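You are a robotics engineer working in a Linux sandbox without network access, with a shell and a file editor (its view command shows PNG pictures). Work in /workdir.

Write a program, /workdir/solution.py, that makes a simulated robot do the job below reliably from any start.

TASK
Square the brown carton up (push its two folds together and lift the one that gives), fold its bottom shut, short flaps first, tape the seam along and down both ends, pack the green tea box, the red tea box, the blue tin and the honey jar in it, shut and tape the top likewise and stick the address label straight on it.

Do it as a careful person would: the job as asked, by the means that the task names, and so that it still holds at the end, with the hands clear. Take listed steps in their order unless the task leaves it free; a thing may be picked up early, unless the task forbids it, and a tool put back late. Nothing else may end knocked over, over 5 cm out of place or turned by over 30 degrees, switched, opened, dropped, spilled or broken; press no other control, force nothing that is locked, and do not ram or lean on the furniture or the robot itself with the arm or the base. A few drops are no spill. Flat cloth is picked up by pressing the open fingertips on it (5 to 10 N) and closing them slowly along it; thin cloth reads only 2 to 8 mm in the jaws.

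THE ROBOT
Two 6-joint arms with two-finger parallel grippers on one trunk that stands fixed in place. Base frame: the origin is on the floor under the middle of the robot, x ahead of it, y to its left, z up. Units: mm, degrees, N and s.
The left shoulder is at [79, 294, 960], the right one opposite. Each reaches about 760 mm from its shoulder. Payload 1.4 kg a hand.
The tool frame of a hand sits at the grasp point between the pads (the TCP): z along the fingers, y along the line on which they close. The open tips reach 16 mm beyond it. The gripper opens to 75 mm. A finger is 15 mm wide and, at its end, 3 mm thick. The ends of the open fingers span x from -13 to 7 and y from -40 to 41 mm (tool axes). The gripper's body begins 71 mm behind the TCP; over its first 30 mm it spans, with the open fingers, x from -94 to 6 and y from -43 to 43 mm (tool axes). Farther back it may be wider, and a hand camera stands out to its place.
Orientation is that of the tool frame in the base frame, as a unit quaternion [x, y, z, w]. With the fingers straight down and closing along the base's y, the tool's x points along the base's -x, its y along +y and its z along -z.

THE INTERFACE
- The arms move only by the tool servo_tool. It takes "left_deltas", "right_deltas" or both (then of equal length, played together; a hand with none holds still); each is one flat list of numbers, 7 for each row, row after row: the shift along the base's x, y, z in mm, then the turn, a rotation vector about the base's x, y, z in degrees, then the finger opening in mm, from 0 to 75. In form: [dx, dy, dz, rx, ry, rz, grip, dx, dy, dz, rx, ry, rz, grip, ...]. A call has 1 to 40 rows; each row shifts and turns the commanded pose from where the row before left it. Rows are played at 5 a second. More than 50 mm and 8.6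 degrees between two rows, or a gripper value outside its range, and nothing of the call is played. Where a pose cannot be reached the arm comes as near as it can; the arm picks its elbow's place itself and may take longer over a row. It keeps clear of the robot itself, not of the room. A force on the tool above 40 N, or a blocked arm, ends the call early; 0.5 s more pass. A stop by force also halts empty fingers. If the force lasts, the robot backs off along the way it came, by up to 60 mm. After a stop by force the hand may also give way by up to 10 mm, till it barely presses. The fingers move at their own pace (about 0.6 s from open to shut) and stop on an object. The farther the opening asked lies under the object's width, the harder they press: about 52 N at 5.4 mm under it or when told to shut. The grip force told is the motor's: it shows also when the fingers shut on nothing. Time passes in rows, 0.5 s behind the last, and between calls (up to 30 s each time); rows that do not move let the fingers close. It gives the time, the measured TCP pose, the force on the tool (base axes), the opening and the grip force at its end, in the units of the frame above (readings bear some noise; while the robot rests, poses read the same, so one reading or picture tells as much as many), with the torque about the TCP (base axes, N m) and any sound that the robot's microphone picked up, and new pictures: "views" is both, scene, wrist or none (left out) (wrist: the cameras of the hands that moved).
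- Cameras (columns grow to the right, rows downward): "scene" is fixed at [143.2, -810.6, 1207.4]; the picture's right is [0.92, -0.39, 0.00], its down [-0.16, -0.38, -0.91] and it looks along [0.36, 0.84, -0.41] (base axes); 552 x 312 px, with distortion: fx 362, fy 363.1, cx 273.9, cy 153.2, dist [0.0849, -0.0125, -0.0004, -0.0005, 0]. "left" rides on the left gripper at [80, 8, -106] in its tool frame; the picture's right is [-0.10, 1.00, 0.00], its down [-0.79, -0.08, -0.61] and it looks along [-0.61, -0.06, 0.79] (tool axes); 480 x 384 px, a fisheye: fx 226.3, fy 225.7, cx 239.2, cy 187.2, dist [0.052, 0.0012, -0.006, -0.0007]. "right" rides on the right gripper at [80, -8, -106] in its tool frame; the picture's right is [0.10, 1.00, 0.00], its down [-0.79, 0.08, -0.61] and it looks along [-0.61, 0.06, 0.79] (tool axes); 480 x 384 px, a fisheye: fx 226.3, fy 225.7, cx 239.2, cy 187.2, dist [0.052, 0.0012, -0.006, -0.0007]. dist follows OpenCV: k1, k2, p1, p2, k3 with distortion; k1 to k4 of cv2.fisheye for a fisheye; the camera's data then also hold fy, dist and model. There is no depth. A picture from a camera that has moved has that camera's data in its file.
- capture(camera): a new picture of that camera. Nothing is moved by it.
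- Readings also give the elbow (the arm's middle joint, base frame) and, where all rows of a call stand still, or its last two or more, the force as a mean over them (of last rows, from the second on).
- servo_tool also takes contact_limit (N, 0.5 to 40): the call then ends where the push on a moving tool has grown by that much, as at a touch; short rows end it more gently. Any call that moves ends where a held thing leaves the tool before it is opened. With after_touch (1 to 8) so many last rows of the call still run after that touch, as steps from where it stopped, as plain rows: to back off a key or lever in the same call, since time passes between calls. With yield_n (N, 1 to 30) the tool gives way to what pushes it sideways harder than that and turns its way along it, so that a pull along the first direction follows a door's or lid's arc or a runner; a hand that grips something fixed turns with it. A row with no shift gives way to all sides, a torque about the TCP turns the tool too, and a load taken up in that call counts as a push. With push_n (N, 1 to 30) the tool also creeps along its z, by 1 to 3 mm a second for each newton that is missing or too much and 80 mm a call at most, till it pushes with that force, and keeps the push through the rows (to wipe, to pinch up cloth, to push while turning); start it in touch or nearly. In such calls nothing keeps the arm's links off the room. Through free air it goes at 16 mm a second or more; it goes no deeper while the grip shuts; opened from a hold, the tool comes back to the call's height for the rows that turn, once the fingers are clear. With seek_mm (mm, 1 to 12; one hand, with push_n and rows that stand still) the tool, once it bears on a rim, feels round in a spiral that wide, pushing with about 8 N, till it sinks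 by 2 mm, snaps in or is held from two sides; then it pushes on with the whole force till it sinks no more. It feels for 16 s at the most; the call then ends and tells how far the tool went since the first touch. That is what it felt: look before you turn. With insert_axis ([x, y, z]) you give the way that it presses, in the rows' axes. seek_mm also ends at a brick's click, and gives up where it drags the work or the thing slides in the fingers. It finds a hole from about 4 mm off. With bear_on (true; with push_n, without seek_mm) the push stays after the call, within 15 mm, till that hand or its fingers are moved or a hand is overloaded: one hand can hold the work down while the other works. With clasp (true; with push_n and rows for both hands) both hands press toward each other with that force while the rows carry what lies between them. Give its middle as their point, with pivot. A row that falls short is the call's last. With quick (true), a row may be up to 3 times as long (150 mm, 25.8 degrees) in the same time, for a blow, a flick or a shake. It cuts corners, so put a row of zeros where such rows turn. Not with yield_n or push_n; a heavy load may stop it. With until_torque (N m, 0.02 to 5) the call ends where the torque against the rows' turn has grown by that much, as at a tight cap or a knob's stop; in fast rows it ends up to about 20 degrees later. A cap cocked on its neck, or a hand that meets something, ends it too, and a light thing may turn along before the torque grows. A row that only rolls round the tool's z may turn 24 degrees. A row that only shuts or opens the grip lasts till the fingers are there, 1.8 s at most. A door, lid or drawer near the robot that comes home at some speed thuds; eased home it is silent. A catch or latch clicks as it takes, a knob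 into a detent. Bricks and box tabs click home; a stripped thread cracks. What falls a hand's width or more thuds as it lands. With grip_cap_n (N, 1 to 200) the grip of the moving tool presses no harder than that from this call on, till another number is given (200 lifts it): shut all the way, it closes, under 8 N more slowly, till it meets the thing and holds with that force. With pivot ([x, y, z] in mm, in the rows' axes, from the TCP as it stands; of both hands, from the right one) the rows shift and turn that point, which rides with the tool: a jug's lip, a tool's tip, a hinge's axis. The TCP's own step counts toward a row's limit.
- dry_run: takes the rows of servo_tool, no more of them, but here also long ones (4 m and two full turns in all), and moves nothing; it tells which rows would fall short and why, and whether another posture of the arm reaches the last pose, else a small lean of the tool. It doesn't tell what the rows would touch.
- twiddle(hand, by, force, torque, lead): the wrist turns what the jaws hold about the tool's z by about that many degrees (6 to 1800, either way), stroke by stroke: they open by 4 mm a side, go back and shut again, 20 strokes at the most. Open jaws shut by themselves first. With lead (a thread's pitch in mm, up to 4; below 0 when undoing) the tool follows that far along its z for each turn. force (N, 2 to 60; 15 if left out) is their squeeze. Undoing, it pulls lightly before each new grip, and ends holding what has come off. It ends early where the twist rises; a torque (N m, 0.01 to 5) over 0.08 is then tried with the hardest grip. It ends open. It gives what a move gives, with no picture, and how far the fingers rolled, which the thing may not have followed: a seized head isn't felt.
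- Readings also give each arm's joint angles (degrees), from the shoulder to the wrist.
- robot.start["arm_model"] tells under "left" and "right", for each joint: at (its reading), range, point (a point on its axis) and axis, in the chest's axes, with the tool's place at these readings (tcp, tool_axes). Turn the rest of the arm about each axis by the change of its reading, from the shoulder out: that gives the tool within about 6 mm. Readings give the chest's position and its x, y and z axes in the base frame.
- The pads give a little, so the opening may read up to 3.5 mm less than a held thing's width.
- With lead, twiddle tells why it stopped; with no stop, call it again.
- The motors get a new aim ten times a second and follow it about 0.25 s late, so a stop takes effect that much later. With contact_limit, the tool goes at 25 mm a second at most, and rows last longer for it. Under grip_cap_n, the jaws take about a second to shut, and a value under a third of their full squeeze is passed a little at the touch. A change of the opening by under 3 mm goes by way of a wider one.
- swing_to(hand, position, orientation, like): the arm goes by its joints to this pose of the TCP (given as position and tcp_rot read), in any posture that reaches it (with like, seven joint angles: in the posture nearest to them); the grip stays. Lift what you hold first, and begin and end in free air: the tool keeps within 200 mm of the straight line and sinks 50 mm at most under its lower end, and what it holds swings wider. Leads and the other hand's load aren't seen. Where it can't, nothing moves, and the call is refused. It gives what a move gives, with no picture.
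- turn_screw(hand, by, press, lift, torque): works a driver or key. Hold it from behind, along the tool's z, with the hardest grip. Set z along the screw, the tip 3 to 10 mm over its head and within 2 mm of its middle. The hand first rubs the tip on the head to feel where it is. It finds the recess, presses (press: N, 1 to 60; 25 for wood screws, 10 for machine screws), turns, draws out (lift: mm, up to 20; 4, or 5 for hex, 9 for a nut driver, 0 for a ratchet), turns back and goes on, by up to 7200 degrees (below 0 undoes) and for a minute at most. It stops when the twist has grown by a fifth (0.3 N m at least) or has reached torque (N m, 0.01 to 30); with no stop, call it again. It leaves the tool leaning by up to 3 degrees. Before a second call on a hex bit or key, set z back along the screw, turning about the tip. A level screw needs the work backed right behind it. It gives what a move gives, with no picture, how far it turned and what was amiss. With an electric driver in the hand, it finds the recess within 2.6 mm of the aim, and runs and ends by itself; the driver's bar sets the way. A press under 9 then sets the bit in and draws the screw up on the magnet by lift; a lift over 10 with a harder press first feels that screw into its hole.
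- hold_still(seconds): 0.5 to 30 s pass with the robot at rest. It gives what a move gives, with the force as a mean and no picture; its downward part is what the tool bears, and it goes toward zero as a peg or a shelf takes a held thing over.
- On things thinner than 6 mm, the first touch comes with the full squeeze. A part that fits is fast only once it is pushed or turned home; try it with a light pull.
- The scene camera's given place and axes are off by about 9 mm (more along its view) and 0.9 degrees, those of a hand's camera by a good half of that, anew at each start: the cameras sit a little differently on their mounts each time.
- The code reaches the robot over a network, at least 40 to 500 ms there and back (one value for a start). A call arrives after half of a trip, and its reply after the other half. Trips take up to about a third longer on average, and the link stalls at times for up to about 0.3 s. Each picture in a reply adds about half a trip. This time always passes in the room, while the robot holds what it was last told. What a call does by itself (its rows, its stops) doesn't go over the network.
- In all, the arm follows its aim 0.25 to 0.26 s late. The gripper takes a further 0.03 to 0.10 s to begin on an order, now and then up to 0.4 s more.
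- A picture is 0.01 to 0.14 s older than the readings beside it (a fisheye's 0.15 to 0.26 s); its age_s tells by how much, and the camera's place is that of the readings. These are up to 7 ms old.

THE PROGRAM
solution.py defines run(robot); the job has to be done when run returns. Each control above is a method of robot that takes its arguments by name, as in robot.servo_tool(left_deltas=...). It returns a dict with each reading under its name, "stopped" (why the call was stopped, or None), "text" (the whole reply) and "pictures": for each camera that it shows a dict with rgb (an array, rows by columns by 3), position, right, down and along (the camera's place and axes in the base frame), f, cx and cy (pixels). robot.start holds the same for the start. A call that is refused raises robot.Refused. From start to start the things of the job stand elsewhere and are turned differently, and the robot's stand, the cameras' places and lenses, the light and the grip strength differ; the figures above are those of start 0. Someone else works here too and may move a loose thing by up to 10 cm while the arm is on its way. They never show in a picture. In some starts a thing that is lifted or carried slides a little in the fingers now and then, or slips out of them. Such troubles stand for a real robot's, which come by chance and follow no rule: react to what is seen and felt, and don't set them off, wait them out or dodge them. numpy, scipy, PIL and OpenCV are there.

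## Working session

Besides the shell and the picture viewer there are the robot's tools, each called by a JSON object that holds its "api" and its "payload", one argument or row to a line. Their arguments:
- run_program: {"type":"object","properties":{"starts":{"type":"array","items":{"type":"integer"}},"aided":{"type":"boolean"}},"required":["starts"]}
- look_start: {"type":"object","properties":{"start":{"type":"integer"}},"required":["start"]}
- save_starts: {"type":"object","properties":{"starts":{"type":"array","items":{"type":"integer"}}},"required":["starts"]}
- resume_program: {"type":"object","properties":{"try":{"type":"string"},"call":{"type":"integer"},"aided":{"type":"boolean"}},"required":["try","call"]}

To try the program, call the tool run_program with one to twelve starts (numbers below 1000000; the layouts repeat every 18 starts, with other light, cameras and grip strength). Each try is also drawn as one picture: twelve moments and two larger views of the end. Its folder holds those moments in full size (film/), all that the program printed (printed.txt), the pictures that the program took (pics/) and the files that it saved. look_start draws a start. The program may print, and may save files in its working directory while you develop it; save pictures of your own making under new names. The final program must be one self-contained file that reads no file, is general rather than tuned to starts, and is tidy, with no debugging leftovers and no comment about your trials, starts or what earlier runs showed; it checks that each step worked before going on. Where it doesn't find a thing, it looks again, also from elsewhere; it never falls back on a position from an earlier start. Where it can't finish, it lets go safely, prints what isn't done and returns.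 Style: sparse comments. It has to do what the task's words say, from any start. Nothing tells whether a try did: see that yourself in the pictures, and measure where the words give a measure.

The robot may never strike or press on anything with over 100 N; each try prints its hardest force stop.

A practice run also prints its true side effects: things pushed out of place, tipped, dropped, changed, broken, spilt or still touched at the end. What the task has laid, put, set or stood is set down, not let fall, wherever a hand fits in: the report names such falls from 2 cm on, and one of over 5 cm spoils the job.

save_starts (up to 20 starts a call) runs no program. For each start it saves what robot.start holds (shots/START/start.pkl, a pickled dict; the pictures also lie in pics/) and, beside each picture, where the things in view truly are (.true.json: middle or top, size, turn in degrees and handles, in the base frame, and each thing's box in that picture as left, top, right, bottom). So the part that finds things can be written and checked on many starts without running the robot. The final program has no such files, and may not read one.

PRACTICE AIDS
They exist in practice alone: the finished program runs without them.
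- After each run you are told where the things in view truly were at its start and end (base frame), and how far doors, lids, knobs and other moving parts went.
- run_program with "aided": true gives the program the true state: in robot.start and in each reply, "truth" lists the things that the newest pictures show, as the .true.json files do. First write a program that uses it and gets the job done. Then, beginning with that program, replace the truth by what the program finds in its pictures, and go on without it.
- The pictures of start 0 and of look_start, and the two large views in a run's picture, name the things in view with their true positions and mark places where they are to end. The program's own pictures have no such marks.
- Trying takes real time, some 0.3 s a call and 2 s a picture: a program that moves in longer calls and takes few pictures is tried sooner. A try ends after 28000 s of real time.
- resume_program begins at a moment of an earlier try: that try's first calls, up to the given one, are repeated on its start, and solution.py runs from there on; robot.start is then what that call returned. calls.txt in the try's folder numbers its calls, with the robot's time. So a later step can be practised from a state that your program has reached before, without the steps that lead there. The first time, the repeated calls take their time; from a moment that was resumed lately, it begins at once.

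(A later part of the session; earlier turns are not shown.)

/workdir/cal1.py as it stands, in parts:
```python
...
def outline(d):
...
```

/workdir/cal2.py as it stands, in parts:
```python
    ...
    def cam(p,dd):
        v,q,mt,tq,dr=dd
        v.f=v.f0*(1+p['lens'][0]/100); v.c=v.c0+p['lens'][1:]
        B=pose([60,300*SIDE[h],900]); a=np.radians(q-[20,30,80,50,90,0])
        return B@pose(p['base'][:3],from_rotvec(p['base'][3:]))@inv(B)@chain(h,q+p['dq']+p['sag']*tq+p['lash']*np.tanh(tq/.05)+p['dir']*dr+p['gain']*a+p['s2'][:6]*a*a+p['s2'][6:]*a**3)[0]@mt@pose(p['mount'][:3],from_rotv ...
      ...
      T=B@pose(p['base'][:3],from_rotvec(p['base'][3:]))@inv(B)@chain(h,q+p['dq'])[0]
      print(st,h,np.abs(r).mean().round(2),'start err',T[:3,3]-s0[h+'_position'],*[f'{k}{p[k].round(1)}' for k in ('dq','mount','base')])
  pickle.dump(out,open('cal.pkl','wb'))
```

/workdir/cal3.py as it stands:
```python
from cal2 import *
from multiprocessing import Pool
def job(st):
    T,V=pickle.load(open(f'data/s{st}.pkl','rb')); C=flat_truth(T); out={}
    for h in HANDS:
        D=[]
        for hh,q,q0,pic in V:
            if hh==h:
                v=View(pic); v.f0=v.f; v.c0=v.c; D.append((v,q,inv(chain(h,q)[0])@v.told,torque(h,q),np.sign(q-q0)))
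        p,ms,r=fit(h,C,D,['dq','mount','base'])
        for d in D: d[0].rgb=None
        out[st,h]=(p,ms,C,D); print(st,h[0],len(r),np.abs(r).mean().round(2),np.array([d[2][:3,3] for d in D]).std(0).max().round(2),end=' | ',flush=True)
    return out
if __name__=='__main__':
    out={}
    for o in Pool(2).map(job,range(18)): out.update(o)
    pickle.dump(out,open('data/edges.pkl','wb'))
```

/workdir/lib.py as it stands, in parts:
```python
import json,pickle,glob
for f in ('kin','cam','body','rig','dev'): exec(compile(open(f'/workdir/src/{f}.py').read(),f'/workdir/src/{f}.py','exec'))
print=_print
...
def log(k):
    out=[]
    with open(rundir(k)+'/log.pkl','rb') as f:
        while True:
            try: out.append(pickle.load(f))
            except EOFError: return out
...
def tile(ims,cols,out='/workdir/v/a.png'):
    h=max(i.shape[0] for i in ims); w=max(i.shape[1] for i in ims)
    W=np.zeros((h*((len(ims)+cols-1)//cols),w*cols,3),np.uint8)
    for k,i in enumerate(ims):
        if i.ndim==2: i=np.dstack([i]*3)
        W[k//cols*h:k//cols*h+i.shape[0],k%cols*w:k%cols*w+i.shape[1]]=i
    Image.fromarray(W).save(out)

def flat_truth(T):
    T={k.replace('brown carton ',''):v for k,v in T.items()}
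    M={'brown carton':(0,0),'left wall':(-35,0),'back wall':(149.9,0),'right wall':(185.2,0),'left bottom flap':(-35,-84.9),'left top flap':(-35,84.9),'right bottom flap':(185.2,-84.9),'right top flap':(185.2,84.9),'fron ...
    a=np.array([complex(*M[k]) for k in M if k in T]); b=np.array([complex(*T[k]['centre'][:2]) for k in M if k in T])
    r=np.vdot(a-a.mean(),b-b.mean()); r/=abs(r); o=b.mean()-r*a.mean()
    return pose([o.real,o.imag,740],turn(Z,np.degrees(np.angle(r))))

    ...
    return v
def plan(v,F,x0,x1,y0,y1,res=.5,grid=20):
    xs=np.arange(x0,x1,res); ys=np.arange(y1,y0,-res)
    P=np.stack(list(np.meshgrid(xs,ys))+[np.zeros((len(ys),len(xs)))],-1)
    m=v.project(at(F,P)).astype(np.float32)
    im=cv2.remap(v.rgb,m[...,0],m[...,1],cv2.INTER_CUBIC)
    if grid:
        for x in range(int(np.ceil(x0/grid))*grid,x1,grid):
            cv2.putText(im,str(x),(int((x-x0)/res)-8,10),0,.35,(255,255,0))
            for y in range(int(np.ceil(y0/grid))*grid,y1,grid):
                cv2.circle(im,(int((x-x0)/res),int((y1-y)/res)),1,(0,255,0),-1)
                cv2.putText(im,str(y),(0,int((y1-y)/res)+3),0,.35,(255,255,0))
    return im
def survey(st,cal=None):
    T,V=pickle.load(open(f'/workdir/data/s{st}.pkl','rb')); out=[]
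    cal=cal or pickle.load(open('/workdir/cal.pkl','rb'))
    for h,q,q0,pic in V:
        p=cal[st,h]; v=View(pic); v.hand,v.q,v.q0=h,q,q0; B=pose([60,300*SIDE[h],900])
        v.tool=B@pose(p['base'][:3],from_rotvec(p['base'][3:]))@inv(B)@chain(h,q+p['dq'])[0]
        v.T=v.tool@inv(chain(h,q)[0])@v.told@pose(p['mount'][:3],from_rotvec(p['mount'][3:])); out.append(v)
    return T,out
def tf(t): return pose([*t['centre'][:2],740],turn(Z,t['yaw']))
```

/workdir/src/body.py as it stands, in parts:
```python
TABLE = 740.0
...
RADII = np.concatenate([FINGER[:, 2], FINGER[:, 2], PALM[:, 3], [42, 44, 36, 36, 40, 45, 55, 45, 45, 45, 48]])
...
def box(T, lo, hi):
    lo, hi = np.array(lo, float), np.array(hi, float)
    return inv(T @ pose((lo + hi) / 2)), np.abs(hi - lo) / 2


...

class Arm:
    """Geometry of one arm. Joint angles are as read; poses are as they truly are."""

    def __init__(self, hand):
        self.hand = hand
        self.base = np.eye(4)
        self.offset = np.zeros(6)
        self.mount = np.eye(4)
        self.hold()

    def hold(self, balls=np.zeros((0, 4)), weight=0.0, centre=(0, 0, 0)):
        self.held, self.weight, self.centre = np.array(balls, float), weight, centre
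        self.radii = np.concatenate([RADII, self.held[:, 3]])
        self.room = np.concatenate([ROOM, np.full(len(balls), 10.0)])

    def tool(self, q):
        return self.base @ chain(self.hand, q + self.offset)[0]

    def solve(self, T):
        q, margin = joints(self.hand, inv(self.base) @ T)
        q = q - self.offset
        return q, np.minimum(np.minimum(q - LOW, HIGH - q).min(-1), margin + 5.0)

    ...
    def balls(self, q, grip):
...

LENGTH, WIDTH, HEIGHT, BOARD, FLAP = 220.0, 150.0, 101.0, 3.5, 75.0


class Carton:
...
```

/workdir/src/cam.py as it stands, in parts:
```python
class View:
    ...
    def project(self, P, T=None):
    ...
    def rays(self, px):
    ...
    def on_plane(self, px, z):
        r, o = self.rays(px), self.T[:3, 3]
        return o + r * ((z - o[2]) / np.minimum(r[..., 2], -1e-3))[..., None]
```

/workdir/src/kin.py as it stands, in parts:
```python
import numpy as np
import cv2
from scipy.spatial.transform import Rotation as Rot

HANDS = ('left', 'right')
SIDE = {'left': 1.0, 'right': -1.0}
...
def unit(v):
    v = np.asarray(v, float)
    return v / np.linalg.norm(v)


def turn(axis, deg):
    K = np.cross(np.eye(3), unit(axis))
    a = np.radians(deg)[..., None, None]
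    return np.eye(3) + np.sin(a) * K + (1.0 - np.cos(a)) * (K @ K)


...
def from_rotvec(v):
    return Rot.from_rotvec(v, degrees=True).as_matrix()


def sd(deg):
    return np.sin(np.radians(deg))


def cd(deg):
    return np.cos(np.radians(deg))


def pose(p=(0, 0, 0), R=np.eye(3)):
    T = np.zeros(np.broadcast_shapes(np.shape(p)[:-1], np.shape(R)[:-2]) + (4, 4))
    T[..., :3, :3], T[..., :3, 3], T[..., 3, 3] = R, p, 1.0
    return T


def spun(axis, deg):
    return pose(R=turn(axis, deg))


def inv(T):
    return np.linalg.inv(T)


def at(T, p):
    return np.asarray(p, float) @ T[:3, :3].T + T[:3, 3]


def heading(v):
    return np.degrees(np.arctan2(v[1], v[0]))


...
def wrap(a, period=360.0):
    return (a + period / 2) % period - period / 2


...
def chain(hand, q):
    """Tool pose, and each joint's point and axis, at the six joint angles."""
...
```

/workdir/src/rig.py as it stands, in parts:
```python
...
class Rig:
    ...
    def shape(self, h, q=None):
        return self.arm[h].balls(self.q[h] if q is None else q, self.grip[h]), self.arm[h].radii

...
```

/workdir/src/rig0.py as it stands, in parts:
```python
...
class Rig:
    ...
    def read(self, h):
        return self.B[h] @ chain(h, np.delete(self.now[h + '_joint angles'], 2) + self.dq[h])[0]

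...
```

View /workdir/v/a.png

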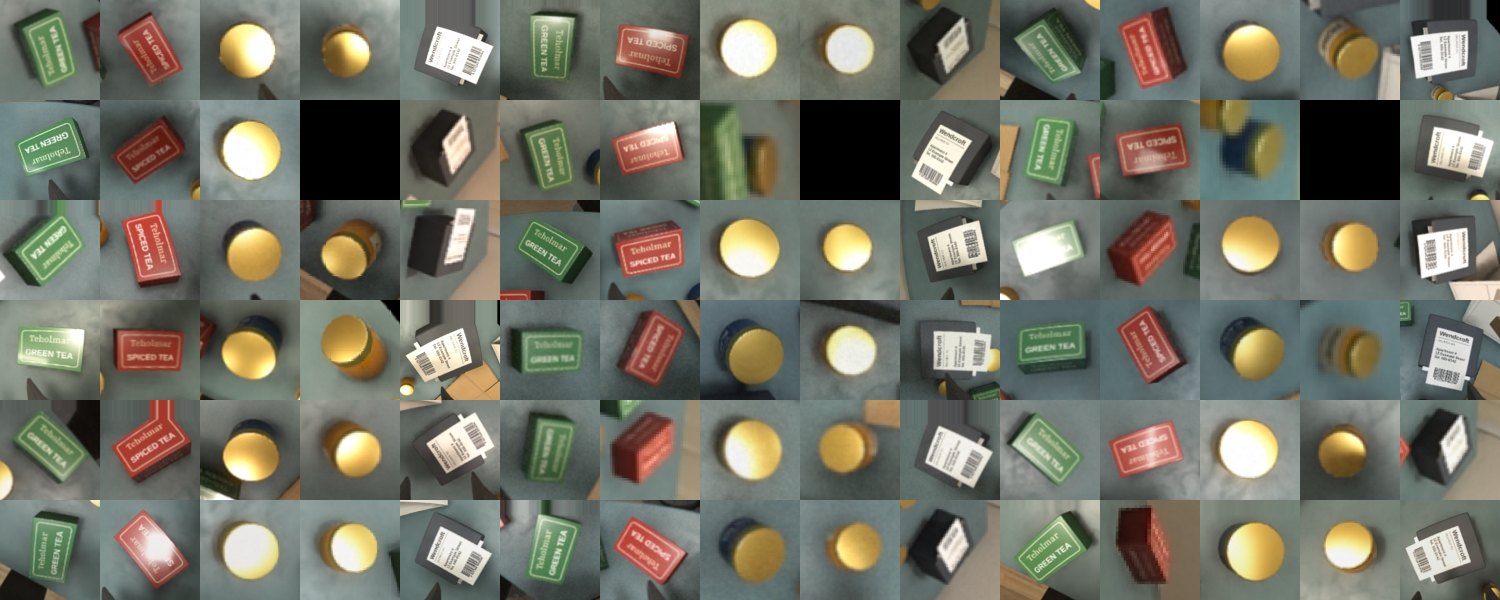

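```bash
cd /workdir && cat > t.py <<'E'
from lib import *
ims=[]
for st,name,z,ext in [(1,'red tape gun',50,(-170,170,-90,90)),(14,'red tape gun',50,(-170,170,-90,90)),(1,'label feeder',75,(-85,85,-100,80)),(7,'label feeder',75,(-85,85,-100,80))]:
    T,V=survey(st); F=tf(T[name])@pose([0,0,z]); P=F[:3,3]
    v=max([v for v in V if 20<v.project(P)[1]<140 and 60<v.project(P)[0]<420],key=lambda v:unit(v.T[:3,3]-P)[2])
    ims.append(plan(v,F,*ext,res=.6,grid=40))
    if 'feeder' in name: print(at(inv(F),T['address label']['centre']))
a=np.hstack([ims[0],ims[2]]); b=np.hstack([ims[1],ims[3]]); c=[]
for st in (1,10):
    T,V=survey(st); F=tf(T['carton leaflet'])
    v=V[11]; im=v.rgb.copy()
    for P in np.vstack([np.linspace([s*210,-96.5,0],[s*210,96.5,265],12) for s in (1,-1)]+[np.linspace([-210,-96.5,0],[210,-96.5,0],12),np.linspace([-210,96.5,265],[210,96.5,265],12)]): cv2.circle(im,tuple(int(x) for x in v.project(at(F,P))),1,(255,0,0),-1)
    c.append(im[:300,30:455])
tile([a,b,np.hstack(c)],1)
E
python t.py
```

```text
[  0.7 -26.    0. ]
[ -0.2 -25.7   0. ]
```

View /workdir/v/a.png

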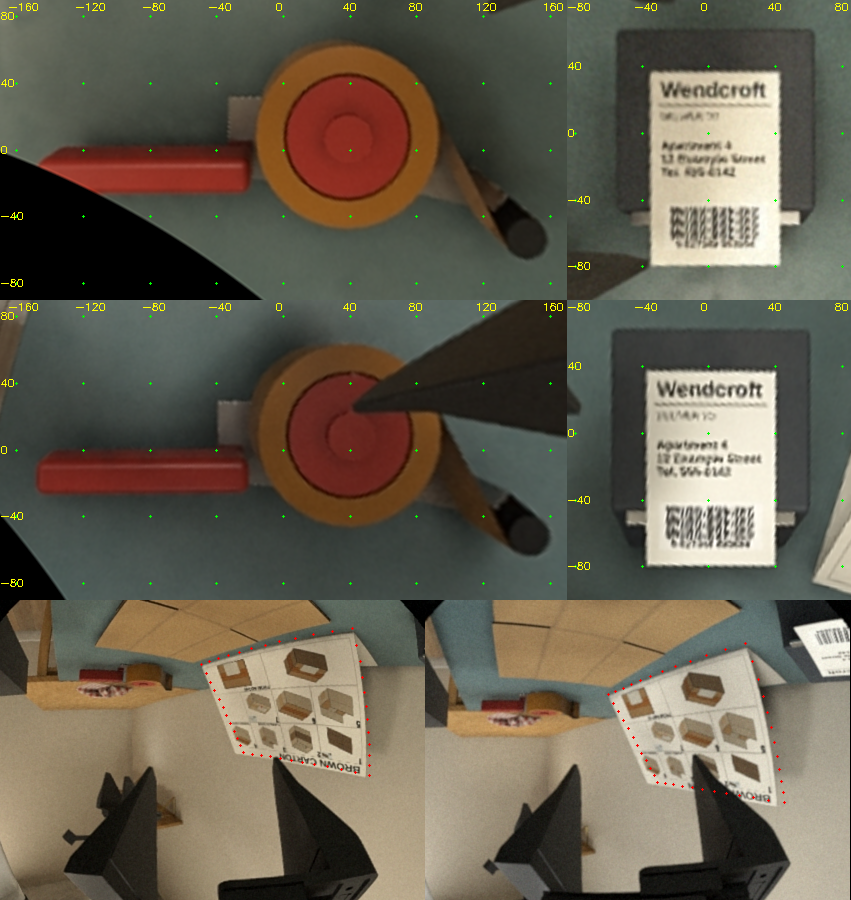

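```bash
cd /workdir && cat > src/shape.py <<'E'


class Prism:
    """A convex prism along its own z, with the colour of its ends and of its sides."""

    def __init__(self, outline, low, high, colour, sides=None):
        p = np.array(outline, float)
        n = len(p)
        along = np.roll(p, -1, 0) - p
        out = np.column_stack([along[:, 1], -along[:, 0], np.zeros(n)]) / np.linalg.norm(along, axis=1)[:, None]
        self.corners = np.vstack([np.column_stack([p, np.full(n, z)]) for z in (low, high)])
        self.normals = np.vstack([out, -Z, Z])
        self.levels = (self.corners @ self.normals.T).max(0)
        self.colours = np.array([sides or colour] * n + [colour] * 2)
        i, j = np.arange(n), (np.arange(n) + 1) % n
        self.edges = self.corners[np.column_stack([np.r_[i, i + n, j], np.r_[j, j + n, j + n]])]
        self.faces = np.column_stack([np.r_[i, i, i], np.r_[np.full(n, n), np.full(n, n + 1), j]])

    def cast(self, origin, rays):
        """Distance along each ray to the prism, and the face that it meets."""
        slope = rays @ self.normals.T
        t = (self.levels - self.normals @ origin) / np.where(np.abs(slope) < 1e-9, 1e-9, slope)
        entry = np.where(slope <= -1e-9, t, -np.inf)
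        near, far = entry.max(-1), np.where(slope > -1e-9, t, np.inf).min(-1)
        return np.where((near < far) & (near > 0), near, np.inf), entry.argmax(-1)


def slab(lo, hi, colour):
    return Prism([(lo[0], lo[1]), (hi[0], lo[1]), (hi[0], hi[1]), (lo[0], hi[1])], lo[2], hi[2], colour)


def drum(centre, radius, low, high, colour, sides=None):
    a = np.arange(0, 360, 18)
    return Prism(centre + 1.01 * radius * np.column_stack([cd(a), sd(a)]), low, high, colour, sides)


OTHER, TEAL, CARD, GREEN, RED, GOLD, BLUE, AMBER, WHITE, DARK, TAPE = range(11)
SHAPES = {
    'green tea box': [slab((-42.5, -26, 0), (42.5, 26, 40), GREEN)],
    'red tea box': [slab((-42.5, -26, 0), (42.5, 26, 40), RED)],
    'blue tin': [drum((0, 0), 28.5, 0, 33, BLUE), drum((0, 0), 29, 33, 40, GOLD)],
    'honey jar': [drum((0, 0), 23, 0, 29, AMBER), drum((0, 0), 21, 33, 41, GOLD)],
    'label feeder': [slab((-59, -47, 0), (59, 59, 74), DARK), slab((-38, -83, 74.5), (38, 31, 75), WHITE)],
    'tape gun': [slab((-153, -27.5, 13), (-23, -7.5, 45), RED), drum((36, 8), 54.5, 5, 53, TAPE),
                 drum((36, 8), 36.5, 53, 54, RED), drum((141.5, -50.5), 12, 4, 54, DARK)],
    'leaflet': [slab((-210, 0, -2), (210, 322, 0), WHITE)],
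}
E
cat > t.py <<'E'
from lib import *
exec(open('src/shape.py').read())
px=np.stack(np.meshgrid(np.arange(0,480,2.),np.arange(0,290,2.)),-1); D={}
for st in range(18):
    T,V=survey(st); parts=[(flat_truth(T),slab((-107,-122,0),(258,122,9),CARD))]
    for k in SHAPES:
        n={'tape gun':'red tape gun','leaflet':'carton leaflet'}.get(k,k)
        if n in T: parts+=[(tf(T[n])@(pose([0,-94,0])@spun(X,54.5) if k=='leaflet' else np.eye(4)),p) for p in SHAPES[k]]
    x0=T.get('carton leaflet',{'centre':[810]})['centre'][0]
    parts.append((pose([0,0,740]),slab((x0-440,-560,-9),(x0-110,170,0),TEAL)))
    for v in V:
        r=v.rays(px); o=v.T[:3,3]; best=np.full(px.shape[:2],1e5); lab=np.zeros(px.shape[:2],np.uint8)
        for F,p in parts:
            t,f=p.cast(at(inv(F),o),r@F[:3,:3]); m=t<best; best[m]=t[m]; lab[m]=p.colours[f[m]] if p is not SHAPES['leaflet'][0] else 20
        g=v.on_plane(px,740); lab[(lab==0)&(g[...,0]>x0-560)&(g[...,0]<x0+60)&(g[...,1]>-900)&(g[...,1]<550)]=20
        lab[(px[...,1]>140)&(abs(px[...,0]-240)<100+(px[...,1]-140))]=20; lab[np.hypot(*(px-v.c).transpose(2,0,1))>235]=20
        k=np.ones((3,3),np.uint8); lab[cv2.dilate(lab,k)!=cv2.erode(lab,k)]=20
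        im=cv2.blur(v.rgb,(2,2))[:290:2,::2]
        for c in range(11):
            a=im[lab==c]; D.setdefault((st,v.hand,c),[]).append(a[np.random.permutation(len(a))[:150]])
D={k:np.vstack(a) for k,a in D.items()}; pickle.dump(D,open('data/col.pkl','wb'))
E
time python t.py; cat > t2.py <<'E'
from lib import *
D=pickle.load(open('data/col.pkl','rb'))
for st in range(0,18,2): print(st,*[np.median(D[st,h,c],0).astype(int) for h in HANDS for c in (1,2,8)])
ims=[]
for mode in (0,1):
  for cs in ([1,2,3,4,5,6],[0,7,10],[8,9]):
    im=np.zeros((330,450,3),np.uint8)
    for (st,h,c),a in D.items():
        if c in cs and len(a):
            a=a[::5]; ref=np.median(D[st,h,2],0); l=np.log(a*(np.array([170,125,78])/ref if mode else 1)+10.)
            x=np.clip((l[:,0]-l[:,1])*200+170,0,449).astype(int); y=np.clip(110-(l[:,2]-l[:,1])*200,0,329).astype(int)
            im[y,x]=[(150,150,150),(0,200,200),(230,170,110),(0,255,0),(255,0,0),(255,255,0),(60,60,255),(255,0,255),(255,255,255),(120,120,200),(255,128,0)][c]
    ims.append(im)
tile(ims,3)
E
python -W ignore t2.py
```

```text
0 [107 120 114] [181 142  96] [236 231 223] [101 111 104] [163 124  81] [232 219 206]
2 [101 116 116] [163 131  92] [230 227 223] [106 120 116] [165 129  87] [250 247 241]
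4 [103 115 105] [170 131  84] [237 228 203] [101 105  88] [155 112  70] [212 197 180]
6 [108 120 116] [177 137  93] [235 234 234] [119 126 117] [189 140  92] [254 246 237]
8 [104 115 112] [167 128  87] [242 233 222] [ 92 102  97] [145 110  73] [215 205 190]
10 [ 92 107 105] [148 120  82] [217 216 205] [ 92 110 113] [149 122  88] [225 227 229]
12 [100 109 103] [163 122  80] [240 225 209] [ 91 100  94] [142 107  70] [217 210 196]
14 [112 126 122] [178 140  96] [244 241 236] [106 122 115] [170 136  90] [233 230 220]
16 [ 99 114 112] [165 132  92] [234 229 220] [104 118 116] [161 125  86] [247 239 228]
real	1m48.297s
user	1m36.450s
sys	0m11.940s
```

View /workdir/v/a.png

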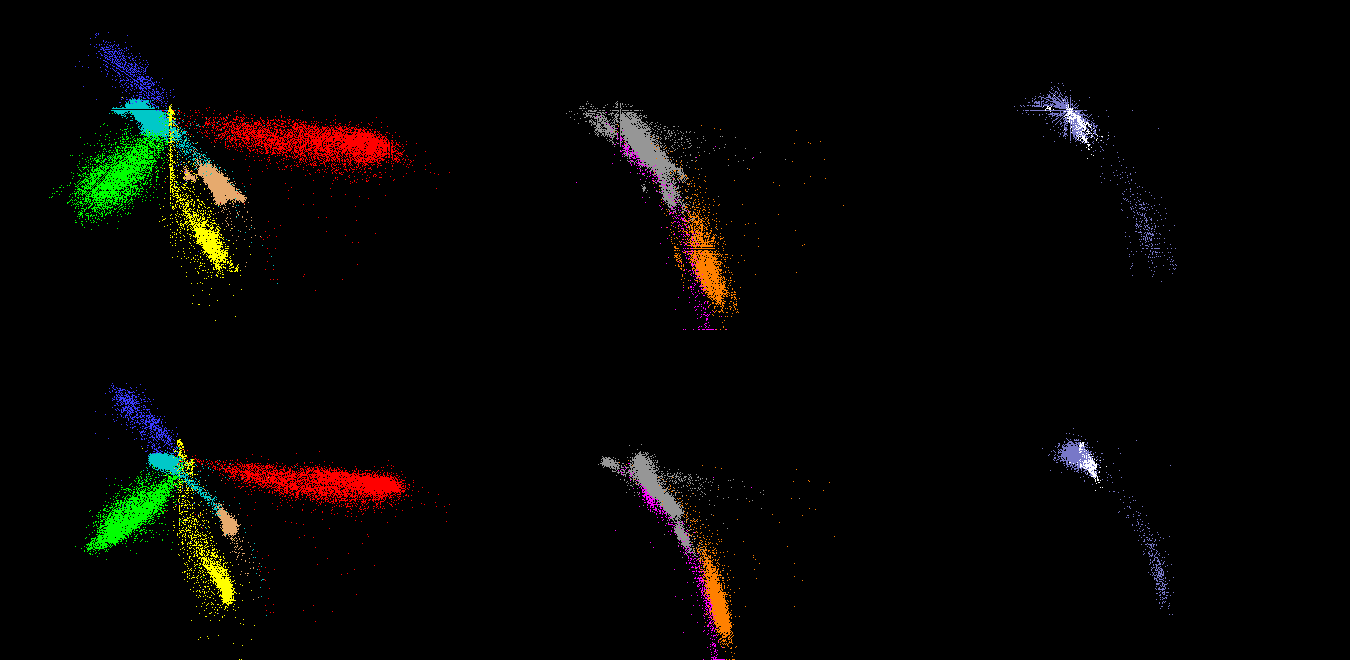

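```bash
cd /workdir && mkdir -p old/src1 && cp src/*.py lib.py old/src1/ && python - <<'E'
s=open('src/body.py').read()
s=s[:s.index("\n\nLENGTH, WIDTH")]
open('src/body.py','w').write(s)
E
cat > src/shape.py <<'E'


TEAL, CARD, GREEN, RED, GOLD, BLUE, WHITE, DARK, TAPE = range(9)


class Prism:
    """A convex prism along its own z; colour is that of its ends, or None where they are not looked for."""

    def __init__(self, outline, low, high, colour):
        p = np.array(outline, float)
        along = np.roll(p, -1, 0) - p
        size = np.linalg.norm(along, axis=1)
        out = np.column_stack([along[:, 1], -along[:, 0], 0 * size]) / size[:, None]
        self.low, self.high, self.colour = low, high, colour
        self.corners = np.vstack([np.column_stack([p, z + 0 * size]) for z in (low, high)])
        self.normals = np.vstack([out, -Z, Z])
        self.levels = (self.corners @ self.normals.T).max(0)
        spots = [(k, (i + 0.5) / n) for k, n in enumerate(np.ceil(size / 14.0).astype(int)) for i in range(n)]
        self.rim = np.array([(*(p[k] + t * along[k]), 0.0) for k, t in spots])
        self.out = out[[k for k, _ in spots]]

    def cast(self, origin, rays):
        """Distance along each ray to the prism."""
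        slope = rays @ self.normals.T
        slope[np.abs(slope) < 1e-9] = 1e-9
        t = (self.levels - self.normals @ origin) / slope
        near, far = np.where(slope < 0, t, -np.inf).max(-1), np.where(slope > 0, t, np.inf).min(-1)
        return np.where((near < far) & (near > 0), near, np.inf)


def slab(lo, hi, colour=None):
    return Prism([(lo[0], lo[1]), (hi[0], lo[1]), (hi[0], hi[1]), (lo[0], hi[1])], lo[2], hi[2], colour)


def drum(centre, radius, low, high, colour=None):
    a = np.arange(0, 360, 20)
    return Prism(centre + radius / cd(10) * np.column_stack([cd(a), sd(a)]), low, high, colour)


GOODS = ('green tea box', 'red tea box', 'blue tin', 'honey jar')
SHAPES = {
    'green tea box': [slab((-42.5, -26, 0), (42.5, 26, 40), GREEN)],
    'red tea box': [slab((-42.5, -26, 0), (42.5, 26, 40), RED)],
    'blue tin': [drum((0, 0), 29, 0, 40, GOLD)],
    'honey jar': [drum((0, 0), 23, 0, 30), drum((0, 0), 21, 30, 41, GOLD)],
    'label feeder': [slab((-59, -47, 0), (59, 59, 74), DARK), slab((-38, -83, 74.5), (38, 31, 75), WHITE)],
    'label': [slab((-57, -38, -0.5), (57, 38, 0), WHITE)],
    'tape gun': [slab((-153, -27.5, 11), (-23, -7.5, 45), RED), drum((36, 8), 54.5, 0, 53, TAPE),
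                 drum((36, 8), 36.5, 53, 54, RED), drum((141.5, -50.5), 12, 0, 54, DARK), slab((85, -45, 0), (138, 0, 5))],
    'leaflet': [slab((-210, 0, -2), (210, 322, 0), WHITE)],
}


class Thing:
    """Something on the table; its state is x, y, z and heading."""

    def __init__(self, name, state):
        self.name, self.state = name, np.array(state, float)

    def changed(self, state):
        twin = copy.copy(self)
        twin.state = np.array(state, float)
        return twin

    @property
    def T(self):
        return pose(self.state[:3], turn(Z, self.state[3]))

    def parts(self):
        T = self.T @ spun(X, 54.5) if self.name == 'leaflet' else self.T
        return [(T, prism) for prism in SHAPES[self.name]]

    def boxes(self):
        return [box(T, prism.corners.min(0), prism.corners.max(0)) for T, prism in self.parts()]


LENGTH, WIDTH, HEIGHT, BOARD, FLAP = 220.0, 150.0, 101.5, 3.5, 75.5
RIGHT, BACK, LEFT, FRONT = range(4)
SKEW, NEAR, FAR = 4, slice(5, 9), slice(9, 13)
CREASES = [HEIGHT / 2 - BOARD, HEIGHT / 2] * 2
WALLS = [slab((-n / 2, -c, -BOARD / 2), (n / 2, c, BOARD / 2), CARD) for n, c in zip([WIDTH, LENGTH] * 2, CREASES)]
FLAPS = [slab((2.7 - n / 2, 0, -BOARD / 2), (n / 2 - 2.7, FLAP, BOARD / 2), CARD) for n in [WIDTH, LENGTH] * 4]


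class Carton(Thing):
    """T lies in the middle, with x along the length and z toward the end being worked on; roll turns it about x.

    The state goes on with the angle between the walls and those of the four near and the four far flaps.
    """

    def __init__(self, x, y, yaw):
        super().__init__('carton', [x, y, TABLE + 6.2, yaw, 2.1] + [0.0] * 8)
        self.roll = 90.0

    @property
    def T(self):
        return super().T @ spun(X, self.roll)

    def wall(self, k):
        skew = self.state[SKEW]
        side = pose(WIDTH / 2 * turn(Z, skew)[:, 0]) if k % 2 else pose(LENGTH / 2 * X, turn(Z, skew - 180.0))
        return spun(Z, 180.0 * (k // 2)) @ side @ pose(BOARD / 2 * Y)

    def hinge(self, k, angle=None):
        """Frame of flap k in the carton: x along its crease, y out of the carton, z toward its edge."""
        angle = self.state[5 + k] if angle is None else angle
        return self.wall(k % 4) @ spun(Y, 180.0 * (k // 4)) @ pose(CREASES[k % 4] * Z, turn(X, angle))

    def parts(self):
        frames = np.array([self.hinge(k) for k in range(8)] + [self.wall(k) for k in range(4)])
        return list(zip(self.T @ frames @ spun(X, 90.0), FLAPS + WALLS))

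    def folded(self, angles):
        state = self.state.copy()
        for k, angle in angles.items():
            state[5 + k] = angle
        return self.changed(state)

    def placed(self, x, y, yaw, roll):
        """The same carton resting on the table elsewhere."""
        twin = self.changed([x, y, 0.0, yaw, *self.state[SKEW:]])
        twin.roll = roll
        twin.state[2] = TABLE - min(at(T, prism.corners)[:, 2].min() for T, prism in twin.parts())
        return twin
E
cat > src/cam.py <<'E'


CARD_RGB = np.array([160.0, 127.0, 89.0])
COLOURS = {  # hue, its half range, least and most saturation, least and most brightness
    TEAL: (180, 60, 0.025, 0.3, 45, 210),
    CARD: (-57, 13, 0.27, 0.56, 28, 300),
    GREEN: (-135, 27, 0.13, 2.0, 20, 300),
    RED: (-8, 22, 0.22, 2.0, 30, 300),
    GOLD: (-84, 19, 0.2, 2.0, 85, 300),
    BLUE: (125, 28, 0.17, 2.0, 12, 150),
    WHITE: (0, 999, -1.0, 0.17, 165, 300),
    DARK: (0, 999, -1.0, 0.12, 1, 88),
    TAPE: (-63, 14, 0.55, 2.0, 35, 300),
}


def likeness(rgb, colour):
    hue, half, pale, deep, dim, bright = COLOURS[colour]
    r, g, b = np.moveaxis(np.log(rgb + 10.0), -1, 0)
    tint, depth, light = heading([r - g, b - g]), np.hypot(r - g, b - g), np.log(rgb.max(-1) + 1.0)
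    inside = np.min([(half - np.abs(wrap(tint - hue))) / 8.0, (depth - pale) / 0.05, (deep - depth) / 0.05,
                     (light - np.log(dim)) / 0.25, (np.log(bright) - light) / 0.25], 0)
    glare = 0.6 * (rgb.min(-1) > 190) * (colour in (GREEN, RED, GOLD))
    return np.maximum(np.clip(0.5 + inside, 0, 1), glare).astype(np.float32)


def sample(image, px):
    flat = px.reshape(-1, px.shape[-2], 2).astype(np.float32)
    found = [cv2.remap(image, flat[k:k + 30000], None, cv2.INTER_LINEAR) for k in range(0, len(flat), 30000)]
    return np.concatenate(found).reshape(px.shape[:-1] + image.shape[2:])


class View:
    """A picture from a hand's fisheye; clear marks where it shows something other than the robot."""

    def __init__(self, pic, arm, q, balls, radii):
        self.arm, self.q = arm, q
        self.raw = cv2.GaussianBlur(np.asarray(pic['rgb'], np.float32), (0, 0), 0.6)
        self.f = np.array([pic['f'], pic['fy']], float)
        self.c = np.array([pic['cx'], pic['cy']], float)
        self.k = np.r_[pic['dist'][::-1], 1.0]
        R = Rot.from_matrix(np.column_stack([pic['right'], pic['down'], pic['along']])).as_matrix()
        self.lens = inv(chain(arm.hand, q)[0]) @ pose(pic['position'], R)
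        self.T = self.place()
        rows, columns = self.raw.shape[:2]
        px = np.stack(np.meshgrid(np.arange(1.5, columns, 4), np.arange(1.5, rows, 4)), -1)
        way = balls - self.T[:3, 3]
        far = np.linalg.norm(way, axis=1)
        seen = far > radii + 45.0
        hidden = (self.rays(px) @ way[seen].T > np.sqrt(far[seen] ** 2 - (radii[seen] + 7.0) ** 2)).any(-1)
        clear = ~hidden & (np.linalg.norm(px - self.c, axis=-1) < 1.08 * self.f[0]) & (px[..., 1] < 0.72 * rows)
        clear = cv2.erode(clear.astype(np.float32), None, borderValue=0)
        self.clear = cv2.resize(clear, (columns, rows), interpolation=cv2.INTER_NEAREST)

    def place(self):
        return self.arm.tool(self.q) @ self.lens @ self.arm.mount

    @property
    def rgb(self):
        return self.raw * self.arm.gain

    def project(self, P):
        p = at(inv(self.T), P)
        r = np.hypot(p[..., 0], p[..., 1]) + 1e-9
        a = np.minimum(np.arctan2(r, p[..., 2]), 1.6)
        return p[..., :2] * (a * np.polyval(self.k, a * a) / r)[..., None] * self.f + self.c

    def rays(self, px):
        d = (px - self.c) / self.f
        a = bent = np.linalg.norm(d, axis=-1, keepdims=True) + 1e-9
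        for _ in range(6):
            a = bent / np.polyval(self.k, a * a)
        return np.concatenate([d / bent * np.sin(a), np.cos(a)], -1) @ self.T[:3, :3].T

    def rims(self, parts, others=()):
        """Points on the rims of the parts' faces that are in sight, their outward directions, their parts,
        and whether the same colour lies behind them."""
        eye, found = self.T[:3, 3], []
        for k, (T, prism) in enumerate(parts):
            local = at(inv(T), eye) - prism.corners.mean(0)
            if prism.colour is not None and abs(unit(local)[2]) > 0.15:
                P = at(T, prism.rim + Z * (prism.high if local[2] > 0 else prism.low))
                found.append(np.column_stack([P, prism.out @ T[:3, :3].T, np.full(len(P), k), np.full(len(P), prism.colour),
                                              np.cross(Z, prism.out) @ T[:3, :3].T]))
        found = np.vstack(found or [np.zeros((1, 11))])
        P, out, colour = found[:, :3], found[:, 3:6], found[:, 7]
        px = self.project(P)
        normal = (self.project(P + found[:, 8:]) - px)[:, ::-1] * [1, -1]
        normal *= np.sign(((self.project(P + out) - px) * normal).sum(1))[:, None] / (np.hypot(*normal.T)[:, None] + 1e-9)
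        rays = self.rays(px + np.array([0.0, -2.5, 2.5])[:, None, None] * normal)
        depth = np.array([prism.cast(at(inv(T), eye), rays @ T[:3, :3]) for T, prism in [*parts, *others]])
        met = np.array([-1 if prism.colour is None else prism.colour for _, prism in [*parts, *others]])[depth[:, 2].argmin(0)]
        far, beyond = np.linalg.norm(P - eye, axis=1), depth[:, 2].min(0)
        own = depth.argmin(0) == found[:, 6]
        alike = np.isfinite(beyond) & (met == colour)
        keep = ((sample(self.clear, px) > 0.9) & (depth[:, 0].min(0) > far - 1.5) & own[1] & (beyond > far - 12.0)
                & ~(alike & ~own[2] & (beyond < far + 8.0)))
        return P[keep], px[keep], normal[keep], found[keep, 6].astype(int), colour[keep], alike[keep]

    def edges(self, parts, others, reach):
        """For rim points of the parts, the edge that the picture shows within reach pixels."""
        P, px, normal, part, colour, alike = self.rims(parts, others)
        if not len(P):
            return P, px, normal, part, np.zeros(0, bool)
        s = np.arange(-reach - 4.0, reach + 4.1, 0.5)
        rgb = sample(self.rgb, px[:, None] + s[:, None] * normal[:, None])
        slope = gaussian_filter1d(rgb, 1.6, axis=1, order=1)
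        slope = np.linalg.norm(slope - 0.6 * slope.mean(-1, keepdims=True), axis=-1)
        like = np.zeros(slope.shape)
        for c in np.unique(colour):
            like[colour == c] = gaussian_filter1d(likeness(rgb[colour == c], c), 2.0, axis=1)
        score = np.sqrt(slope) * np.roll(like, 5, 1) * (1.0 - np.where(alike, 0.2, 0.8)[:, None] * np.roll(like, -6, 1))
        score *= (slope >= np.roll(slope, 1, 1)) & (slope > np.roll(slope, -1, 1)) & (np.abs(s) <= reach)
        i, k = np.arange(len(P)), (score * (1.0 - 0.5 * (s / reach) ** 2)).argmax(1).clip(1, len(s) - 2)
        a, b, c = slope[i, k - 1], slope[i, k], slope[i, k + 1]
        off = s[k] + 0.25 * np.clip((a - c) / (a - 2 * b + c - 1e-6), -1, 1)
        return P, px + off[:, None] * normal, normal, part, (score[i, k] > 0.6) & (b > 1.8)


def motions(frames, count, step=0.05):
    """How frames move in the base frame with each of count numbers."""
    back = inv(frames(np.zeros(count)))
    return np.array([(frames(step * e) @ back - np.eye(4))[..., :3, :] / step for e in np.eye(count)])


def fit(views, things, spreads, others=(), reaches=(12, 7, 4, 2.5), arms=()):
    """Lays the things' edges on those in the pictures, trimming the named arms too.

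    Returns for each thing the share and the number of its rim points in sight that then lie on an edge.
    """
    owners = [*things, *arms]
    spreads = [np.array(s, float) for s in spreads] + [DOUBT] * len(arms)
    free = [np.flatnonzero(s) for s in spreads]
    ends = np.cumsum([0] + [len(f) for f in free])
    means = [t.state.copy() for t in things] + [USUAL] * len(arms)
    x = np.concatenate([((o.state - m)[f] / s[f]) for o, m, s, f in zip(owners, means, spreads, free)])
    hiding = [part for thing in others for part in thing.parts()]

    def nudged(n, d=0.0):
        state = means[n].copy()
        state[free[n]] += (x[ends[n]:ends[n + 1]] + d) * spreads[n][free[n]]
        owners[n].state = state
        return owners[n]

    for reach in reaches:
        moves = [motions(lambda d: np.array([T for T, _ in nudged(n, d).parts()]), len(free[n]), 0.01) for n in range(len(things))]
        lists = [nudged(n).parts() for n in range(len(things))]
        first = np.cumsum([0] + [len(parts) for parts in lists])
        rows, misses, whose, good = [], [], [], []
        for view in views:
            P, found, normal, part, ok = view.edges(sum(lists, []), hiding, reach)
            px = view.project(P)
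            slope = ((view.project(P + np.eye(3)[:, None]) - px) * normal).sum(-1).T
            P = np.column_stack([P, np.ones(len(P))])
            J, owner = np.zeros((len(P), len(x))), np.searchsorted(first, part, 'right') - 1
            for n, move in enumerate(moves):
                m = owner == n
                J[m, ends[n]:ends[n + 1]] = np.einsum('pa,jpab,pb->pj', slope[m], move[:, part[m] - first[n]], P[m])
            if view.arm in arms:
                n = owners.index(view.arm)
                move = motions(lambda d: nudged(n, d) and view.place(), len(free[n]), 0.01)
                J[:, ends[n]:ends[n + 1]] = -np.einsum('pa,jab,pb->pj', slope, move, P)
                nudged(n)
            rows.append(J), misses.append(((px - found) * normal).sum(1)), whose.append(owner), good.append(ok)
        J, miss, whose, good = map(np.concatenate, (rows, misses, whose, good))
        step = np.zeros(len(x))
        for scale in np.geomspace(reach, 0.25 * reach, 6):
            weight = good / (1.0 + ((miss + J @ step) / scale) ** 2) / (1.0 + 0.25 * reach) ** 2
            step = -np.linalg.solve((J.T * weight) @ J + np.eye(len(x)), (J.T * weight) @ miss + x)
        x += step
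        for n in range(len(owners)):
            nudged(n)
        for view in views:
            view.T = view.place()
    close = good & (np.abs(miss + J @ step) < 1.6)
    fit.last = (J, miss + J @ step, good, x, np.concatenate([np.full(len(r), k) for k, r in enumerate(rows)]), whose)
    return [(close[whose == n].sum() / ((whose == n).sum() + 3.0), close[whose == n].sum()) for n in range(len(things))]


def search(views, thing, xs, ys, turns, inset):
    """Shifts and turns the thing to where its colours best fill its outline, and tells how well they do."""
    shifts = np.stack(np.meshgrid(xs, ys, [0.0], turns, indexing='ij'), -1).reshape(-1, 4)
    centre, parts = thing.state[:3], thing.parts()
    R = turn(Z, shifts[:, 3])
    total, count = np.zeros(len(shifts)), np.zeros(len(shifts))
    for view in views:
        P, out, colour = view.outline(parts, inset)
        for c in np.unique(colour):
            probes = np.vstack([P[colour == c] + s * inset * out[colour == c] for s in (-1, 1)]) - centre
            image = np.dstack([cv2.GaussianBlur(likeness(view.rgb, c), (0, 0), 1.5), view.clear])
            seen = sample(image, view.project(probes @ np.swapaxes(R, 1, 2) + (centre + shifts[:, :3])[:, None]))
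            inner, outer = np.split(seen, 2, 1)
            weight = inner[..., 1] * outer[..., 1] / len(P)
            total += (weight * inner[..., 0] * (1.0 - 0.8 * outer[..., 0])).sum(1)
            count += weight.sum(1)
    score = total / (count + 0.25 + 0.05 * len(views))
    thing.state[:4] += shifts[score.argmax()]
    return score.max()
E
```

```text
(no output)
```

```bash
cd /workdir && python - <<'E'
s=open('src/cam.py').read()
a=s.index("    def rims(self"); b=s.index("        if not len(P):\n")
s=s[:a]+'''    def rims(self, parts, others, inset):
        """Unhidden points on the rims of the faces turned to the camera, with the directions out of and along
        the rim, their parts and colours, and whether the same colour lies behind them."""
        eye, found = self.T[:3, 3], [np.zeros((0, 11))]
        for k, (T, prism) in enumerate(parts):
            facing = unit(at(inv(T), eye) - prism.corners.mean(0))[2]
            if prism.colour is not None and abs(facing) > 0.2:
                P = at(T, prism.rim + Z * (prism.high if facing > 0 else prism.low))
                out = prism.out @ T[:3, :3].T
                found.append(np.column_stack([P, out, np.cross(T[:3, 2], out), np.full((len(P), 2), (k, prism.colour))]))
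        P, out, along, tags = np.split(np.vstack(found), [3, 6, 9], 1)
        part, colour = tags.T.astype(int)
        rays = P + np.array([0.0, -inset, inset])[:, None, None] * out - eye
        far = np.linalg.norm(rays, axis=-1)
        depth = np.array([prism.cast(at(inv(T), eye), rays / far[..., None] @ T[:3, :3]) for T, prism in [*parts, *others]])
        met = np.array([prism.colour for _, prism in [*parts, *others]])[depth.argmin(0)]
        behind, own = depth.min(0) - far, depth.argmin(0) == part
        alike = np.isfinite(behind[2]) & (met[2] == colour) & ~own[2]
        keep = (behind[0] > -1.5) & own[1] & (behind[2] > np.where(alike, 8.0, -12.0))
        return [a[keep] for a in (P, out, along, part, colour, alike)]

    def edges(self, parts, others, reach):
        """For rim points of the parts, the edge that the picture shows within reach pixels."""
        rims = self.rims(parts, others, 3.0)
        shown = sample(self.clear, self.project(rims[0])) > 0.9 if len(rims[0]) else []
        P, out, along, part, colour, alike = [a[shown] for a in rims]
        px = self.project(P)
        normal = (self.project(P + along) - px)[:, ::-1] * [1, -1]
        normal *= np.sign(((self.project(P + out) - px) * normal).sum(1))[:, None] / (np.hypot(*normal.T)[:, None] + 1e-9)
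'''+s[b:]
s=s.replace("""        P, out, colour = view.outline(parts, inset)
""","""        P, out, _, _, colour, alike = view.rims(parts, (), inset)
        P, out, colour = [a[~alike][::1 + (~alike).sum() // 50] for a in (P, out, colour)]
""")
open('src/cam.py','w').write(s)
s=open('src/kin.py').read()
s=s.replace("import numpy as np\nimport cv2\n","import copy\n\nimport cv2\nimport numpy as np\nfrom scipy.ndimage import gaussian_filter1d\n")
open('src/kin.py','w').write(s)
s=open('src/body.py').read()
s=s.replace("""        self.base = np.eye(4)
        self.offset = np.zeros(6)
        self.mount = np.eye(4)
        self.hold()
""","""        self.state, self.gain = USUAL, np.array([0.975, 1.0, 1.04], np.float32)
        self.hold()

    @property
    def state(self):
        return self.errors

    @state.setter
    def state(self, errors):
        foot = pose([60.0, 300.0 * SIDE[self.hand], 900.0])
        self.errors, self.offset = errors, errors[:6]
        self.mount = pose(errors[6:9], from_rotvec(errors[9:12]))
        self.base = foot @ pose(errors[12:15], from_rotvec(errors[15:18])) @ inv(foot)
""")
s=s.replace("\n\nclass Arm:","""USUAL = np.r_[0, 0.9, np.zeros(14), -0.7, 0]
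DOUBT = np.r_[0.5, 0.8, 0.8, 2.2, 1.5, 2.2, [4.0] * 3, [0.4] * 3, 8.0, 3.0, 3.0, 0.3, 0.3, 0.2]


class Arm:""")
open('src/body.py','w').write(s)
s=open('lib.py').read()
s=s.replace("('kin','cam','body','rig','dev')","('kin','body','shape','cam','rig','dev')")
s=s[:s.index("CAM = ")]+s[s.index("def plan("):s.index("def survey(")]+'''
def true_things(T):
    W={}
    for k in SHAPES:
        n={'tape gun':'red tape gun','leaflet':'carton leaflet'}.get(k,k)
        if n in T:
            t=T[n]; p=at(pose(t['centre'],turn(Z,t['yaw'])),[0,-94*(k=='leaflet'),0]); W[k]=Thing(k,[*p[:2],740,t['yaw']])
    F=flat_truth(T); W['carton']=Carton(*at(F,[75,0,0])[:2],heading(F[:3,0]))
    return W
def survey(st,cal=False):
    T,V=pickle.load(open(f'/workdir/data/s{st}.pkl','rb')); arms={h:Arm(h) for h in HANDS}; out=[]
    if cal:
        c=pickle.load(open('/workdir/cal.pkl','rb'))
        for h in HANDS: arms[h].state,arms[h].gain=c[st,h]
    for h,q,q0,pic in V:
        v=View(pic,arms[h],q,arms[h].balls(q,75),RADII); v.q0=q0; out.append(v)
    return true_things(T),arms,out
def draw(v,things,others=(),reach=2.5,sc=1):
    im=cv2.resize(np.clip(v.rgb,0,255).astype(np.uint8),None,fx=sc,fy=sc,interpolation=cv2.INTER_CUBIC)
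    P,m,n,part,ok=v.edges([p for t in things for p in t.parts()],[p for t in others for p in t.parts()],reach); px=v.project(P)
    for p,a,o in zip(px,m,ok):
        p,a=[tuple(int(x) for x in (z+.5)*sc) for z in (p,a)]
        if o: cv2.line(im,p,a,(255,0,255))
        cv2.circle(im,p,1,(0,255,0) if o else (255,0,0),-1)
    return im[:int(280*sc)]
'''
open('lib.py','w').write(s)
E
sed -i 's#src/cam.py src/body.py#src/body.py src/shape.py src/cam.py#' mk; mv cal1.py cal2.py cal3.py design.py old/
cat > cal1.py <<'E'
from lib import *
from multiprocessing import Pool
def balance(V,C,arms):
    P=at(C.T,[[u,4,w] for u in range(-150,151,30) for w in range(-90,91,30)])
    for a in arms.values():
        c=np.vstack([sample(v.raw,v.project(P))[sample(v.clear,v.project(P))>.9] for v in V if v.arm is a]); a.gain=(CARD_RGB/np.median(c,0)).astype(np.float32)
def job(st):
    W,arms,V=survey(st); C=W['carton']; balance(V,C,arms); t0=time.time()
    rest=[t for k,t in W.items() if k!='carton']
    r=fit(V,[C],[np.zeros(13)],rest,(25,18,12,7),list(arms.values()))
    th=[C]+[t for t in rest if t.name!='leaflet']
    r=fit(V,th,[[.2,.2,0,.05]+[0]*9]+[[.3,.3,0,.3]]*6,[W['leaflet']] if 'leaflet' in W else [],(4,2.5,2.5),list(arms.values()))
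    J,m,g,x,vi,wh=fit.last
    print(st,'%.0fs'%(time.time()-t0),[(round(a,2),b) for a,b in r],np.array([np.abs(m[g&(wh==k)]).mean() for k in range(7)]).round(2).tolist())
    return {(st,h):(a.state,a.gain) for h,a in arms.items()}
if __name__=='__main__':
    out={}
    for o in Pool(2).map(job,range(18)): out.update(o)
    pickle.dump(out,open('cal.pkl','wb'))
E
export OMP_NUM_THREADS=1; time python cal1.py | head -8
cat > t.py <<'E'
from lib import *
W,arms,V=survey(1,True); th=list(W.values())
tile([draw(V[k],th,sc=1.6) for k in (5,6,14,22)],2)
E
python t.py
```

```text
multiprocessing.pool.RemoteTraceback: 
"""
Traceback (most recent call last):
  File "/workdir/cal1.py", line 10, in job
    r=fit(V,[C],[np.zeros(13)],rest,(25,18,12,7),list(arms.values()))
  File "/workdir/src/cam.py", line 159, in fit
    J[m, ends[n]:ends[n + 1]] = np.einsum('pa,jpab,pb->pj', slope[m], move[:, part[m] - first[n]], P[m])
                                                                      ~~~~^^^^^^^^^^^^^^^^^^^^^^^
IndexError: too many indices for array: array is 1-dimensional, but 2 were indexed
"""

The above exception was the direct cause of the following exception:

Traceback (most recent call last):
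  File "/workdir/cal1.py", line 18, in <module>
    for o in Pool(2).map(job,range(18)): out.update(o)
             ~~~~~~~~~~~^^^^^^^^^^^^^^^
IndexError: too many indices for array: array is 1-dimensional, but 2 were indexed

real	0m2.458s
user	0m2.743s
sys	0m0.565s
Traceback (most recent call last):
  File "/workdir/t.py", line 2, in <module>
    W,arms,V=survey(1,True); th=list(W.values())
             ~~~~~~^^^^^^^^
  File "/workdir/lib.py", line 67, in survey
    for h in HANDS: arms[h].state,arms[h].gain=c[st,h]
                    ^^^^^^^^^^^^^^^^^^^^^^^^^^
ValueError: too many values to unpack (expected 2)
```

View /workdir/v/a.png

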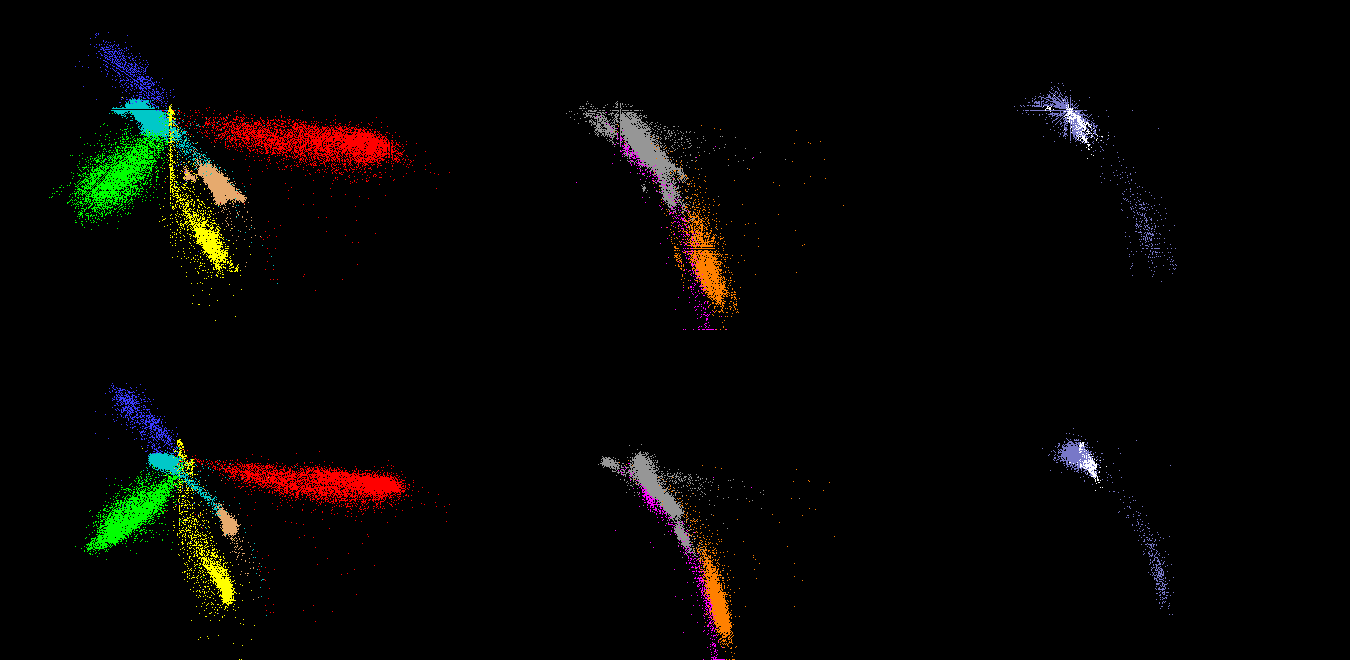

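```bash
cd /workdir && sed -i 's/\[np.zeros(13)\]/[[.2,.2,0,.05]]/' cal1.py; export OMP_NUM_THREADS=1; time python cal1.py > /tmp/o 2>&1; tail -6 /tmp/o; rm v/a.png; python t.py 2>&1 | tail -3
```

```text
9 4s [(0.87, 1472), (0.6, 116), (0.78, 149), (0.77, 163), (0.89, 195), (0.69, 641), (0.41, 369)] [0.56, 0.71, 0.53, 0.77, 0.65, 0.71, 0.76]
10 4s [(0.9, 1677), (0.57, 104), (0.76, 138), (0.92, 174), (0.88, 82), (0.64, 370), (0.42, 361)] [0.53, 0.81, 0.58, 0.7, 0.56, 0.74, 0.76]
11 5s [(0.88, 1646), (0.56, 91), (0.9, 192), (0.92, 217), (0.9, 150), (0.71, 534), (0.46, 399)] [0.54, 0.85, 0.45, 0.65, 0.5, 0.61, 0.68]
12 6s [(0.82, 1483), (0.67, 153), (0.78, 153), (0.81, 256), (0.84, 110), (0.63, 367), (0.44, 492)] [0.55, 0.86, 0.56, 0.81, 0.64, 0.65, 0.71]
13 7s [(0.91, 1734), (0.56, 100), (0.76, 152), (0.93, 149), (0.77, 128), (0.63, 197), (0.53, 654)] [0.58, 0.71, 0.4, 0.5, 0.78, 0.65, 0.68]
14 7s [(0.89, 1778), (0.7, 193), (0.71, 168), (0.88, 148), (0.82, 143), (0.51, 182), (0.49, 520)] [0.54, 0.64, 0.57, 0.59, 0.69, 0.64, 0.69]
real	0m51.870s
user	1m39.917s
sys	0m0.419s
```

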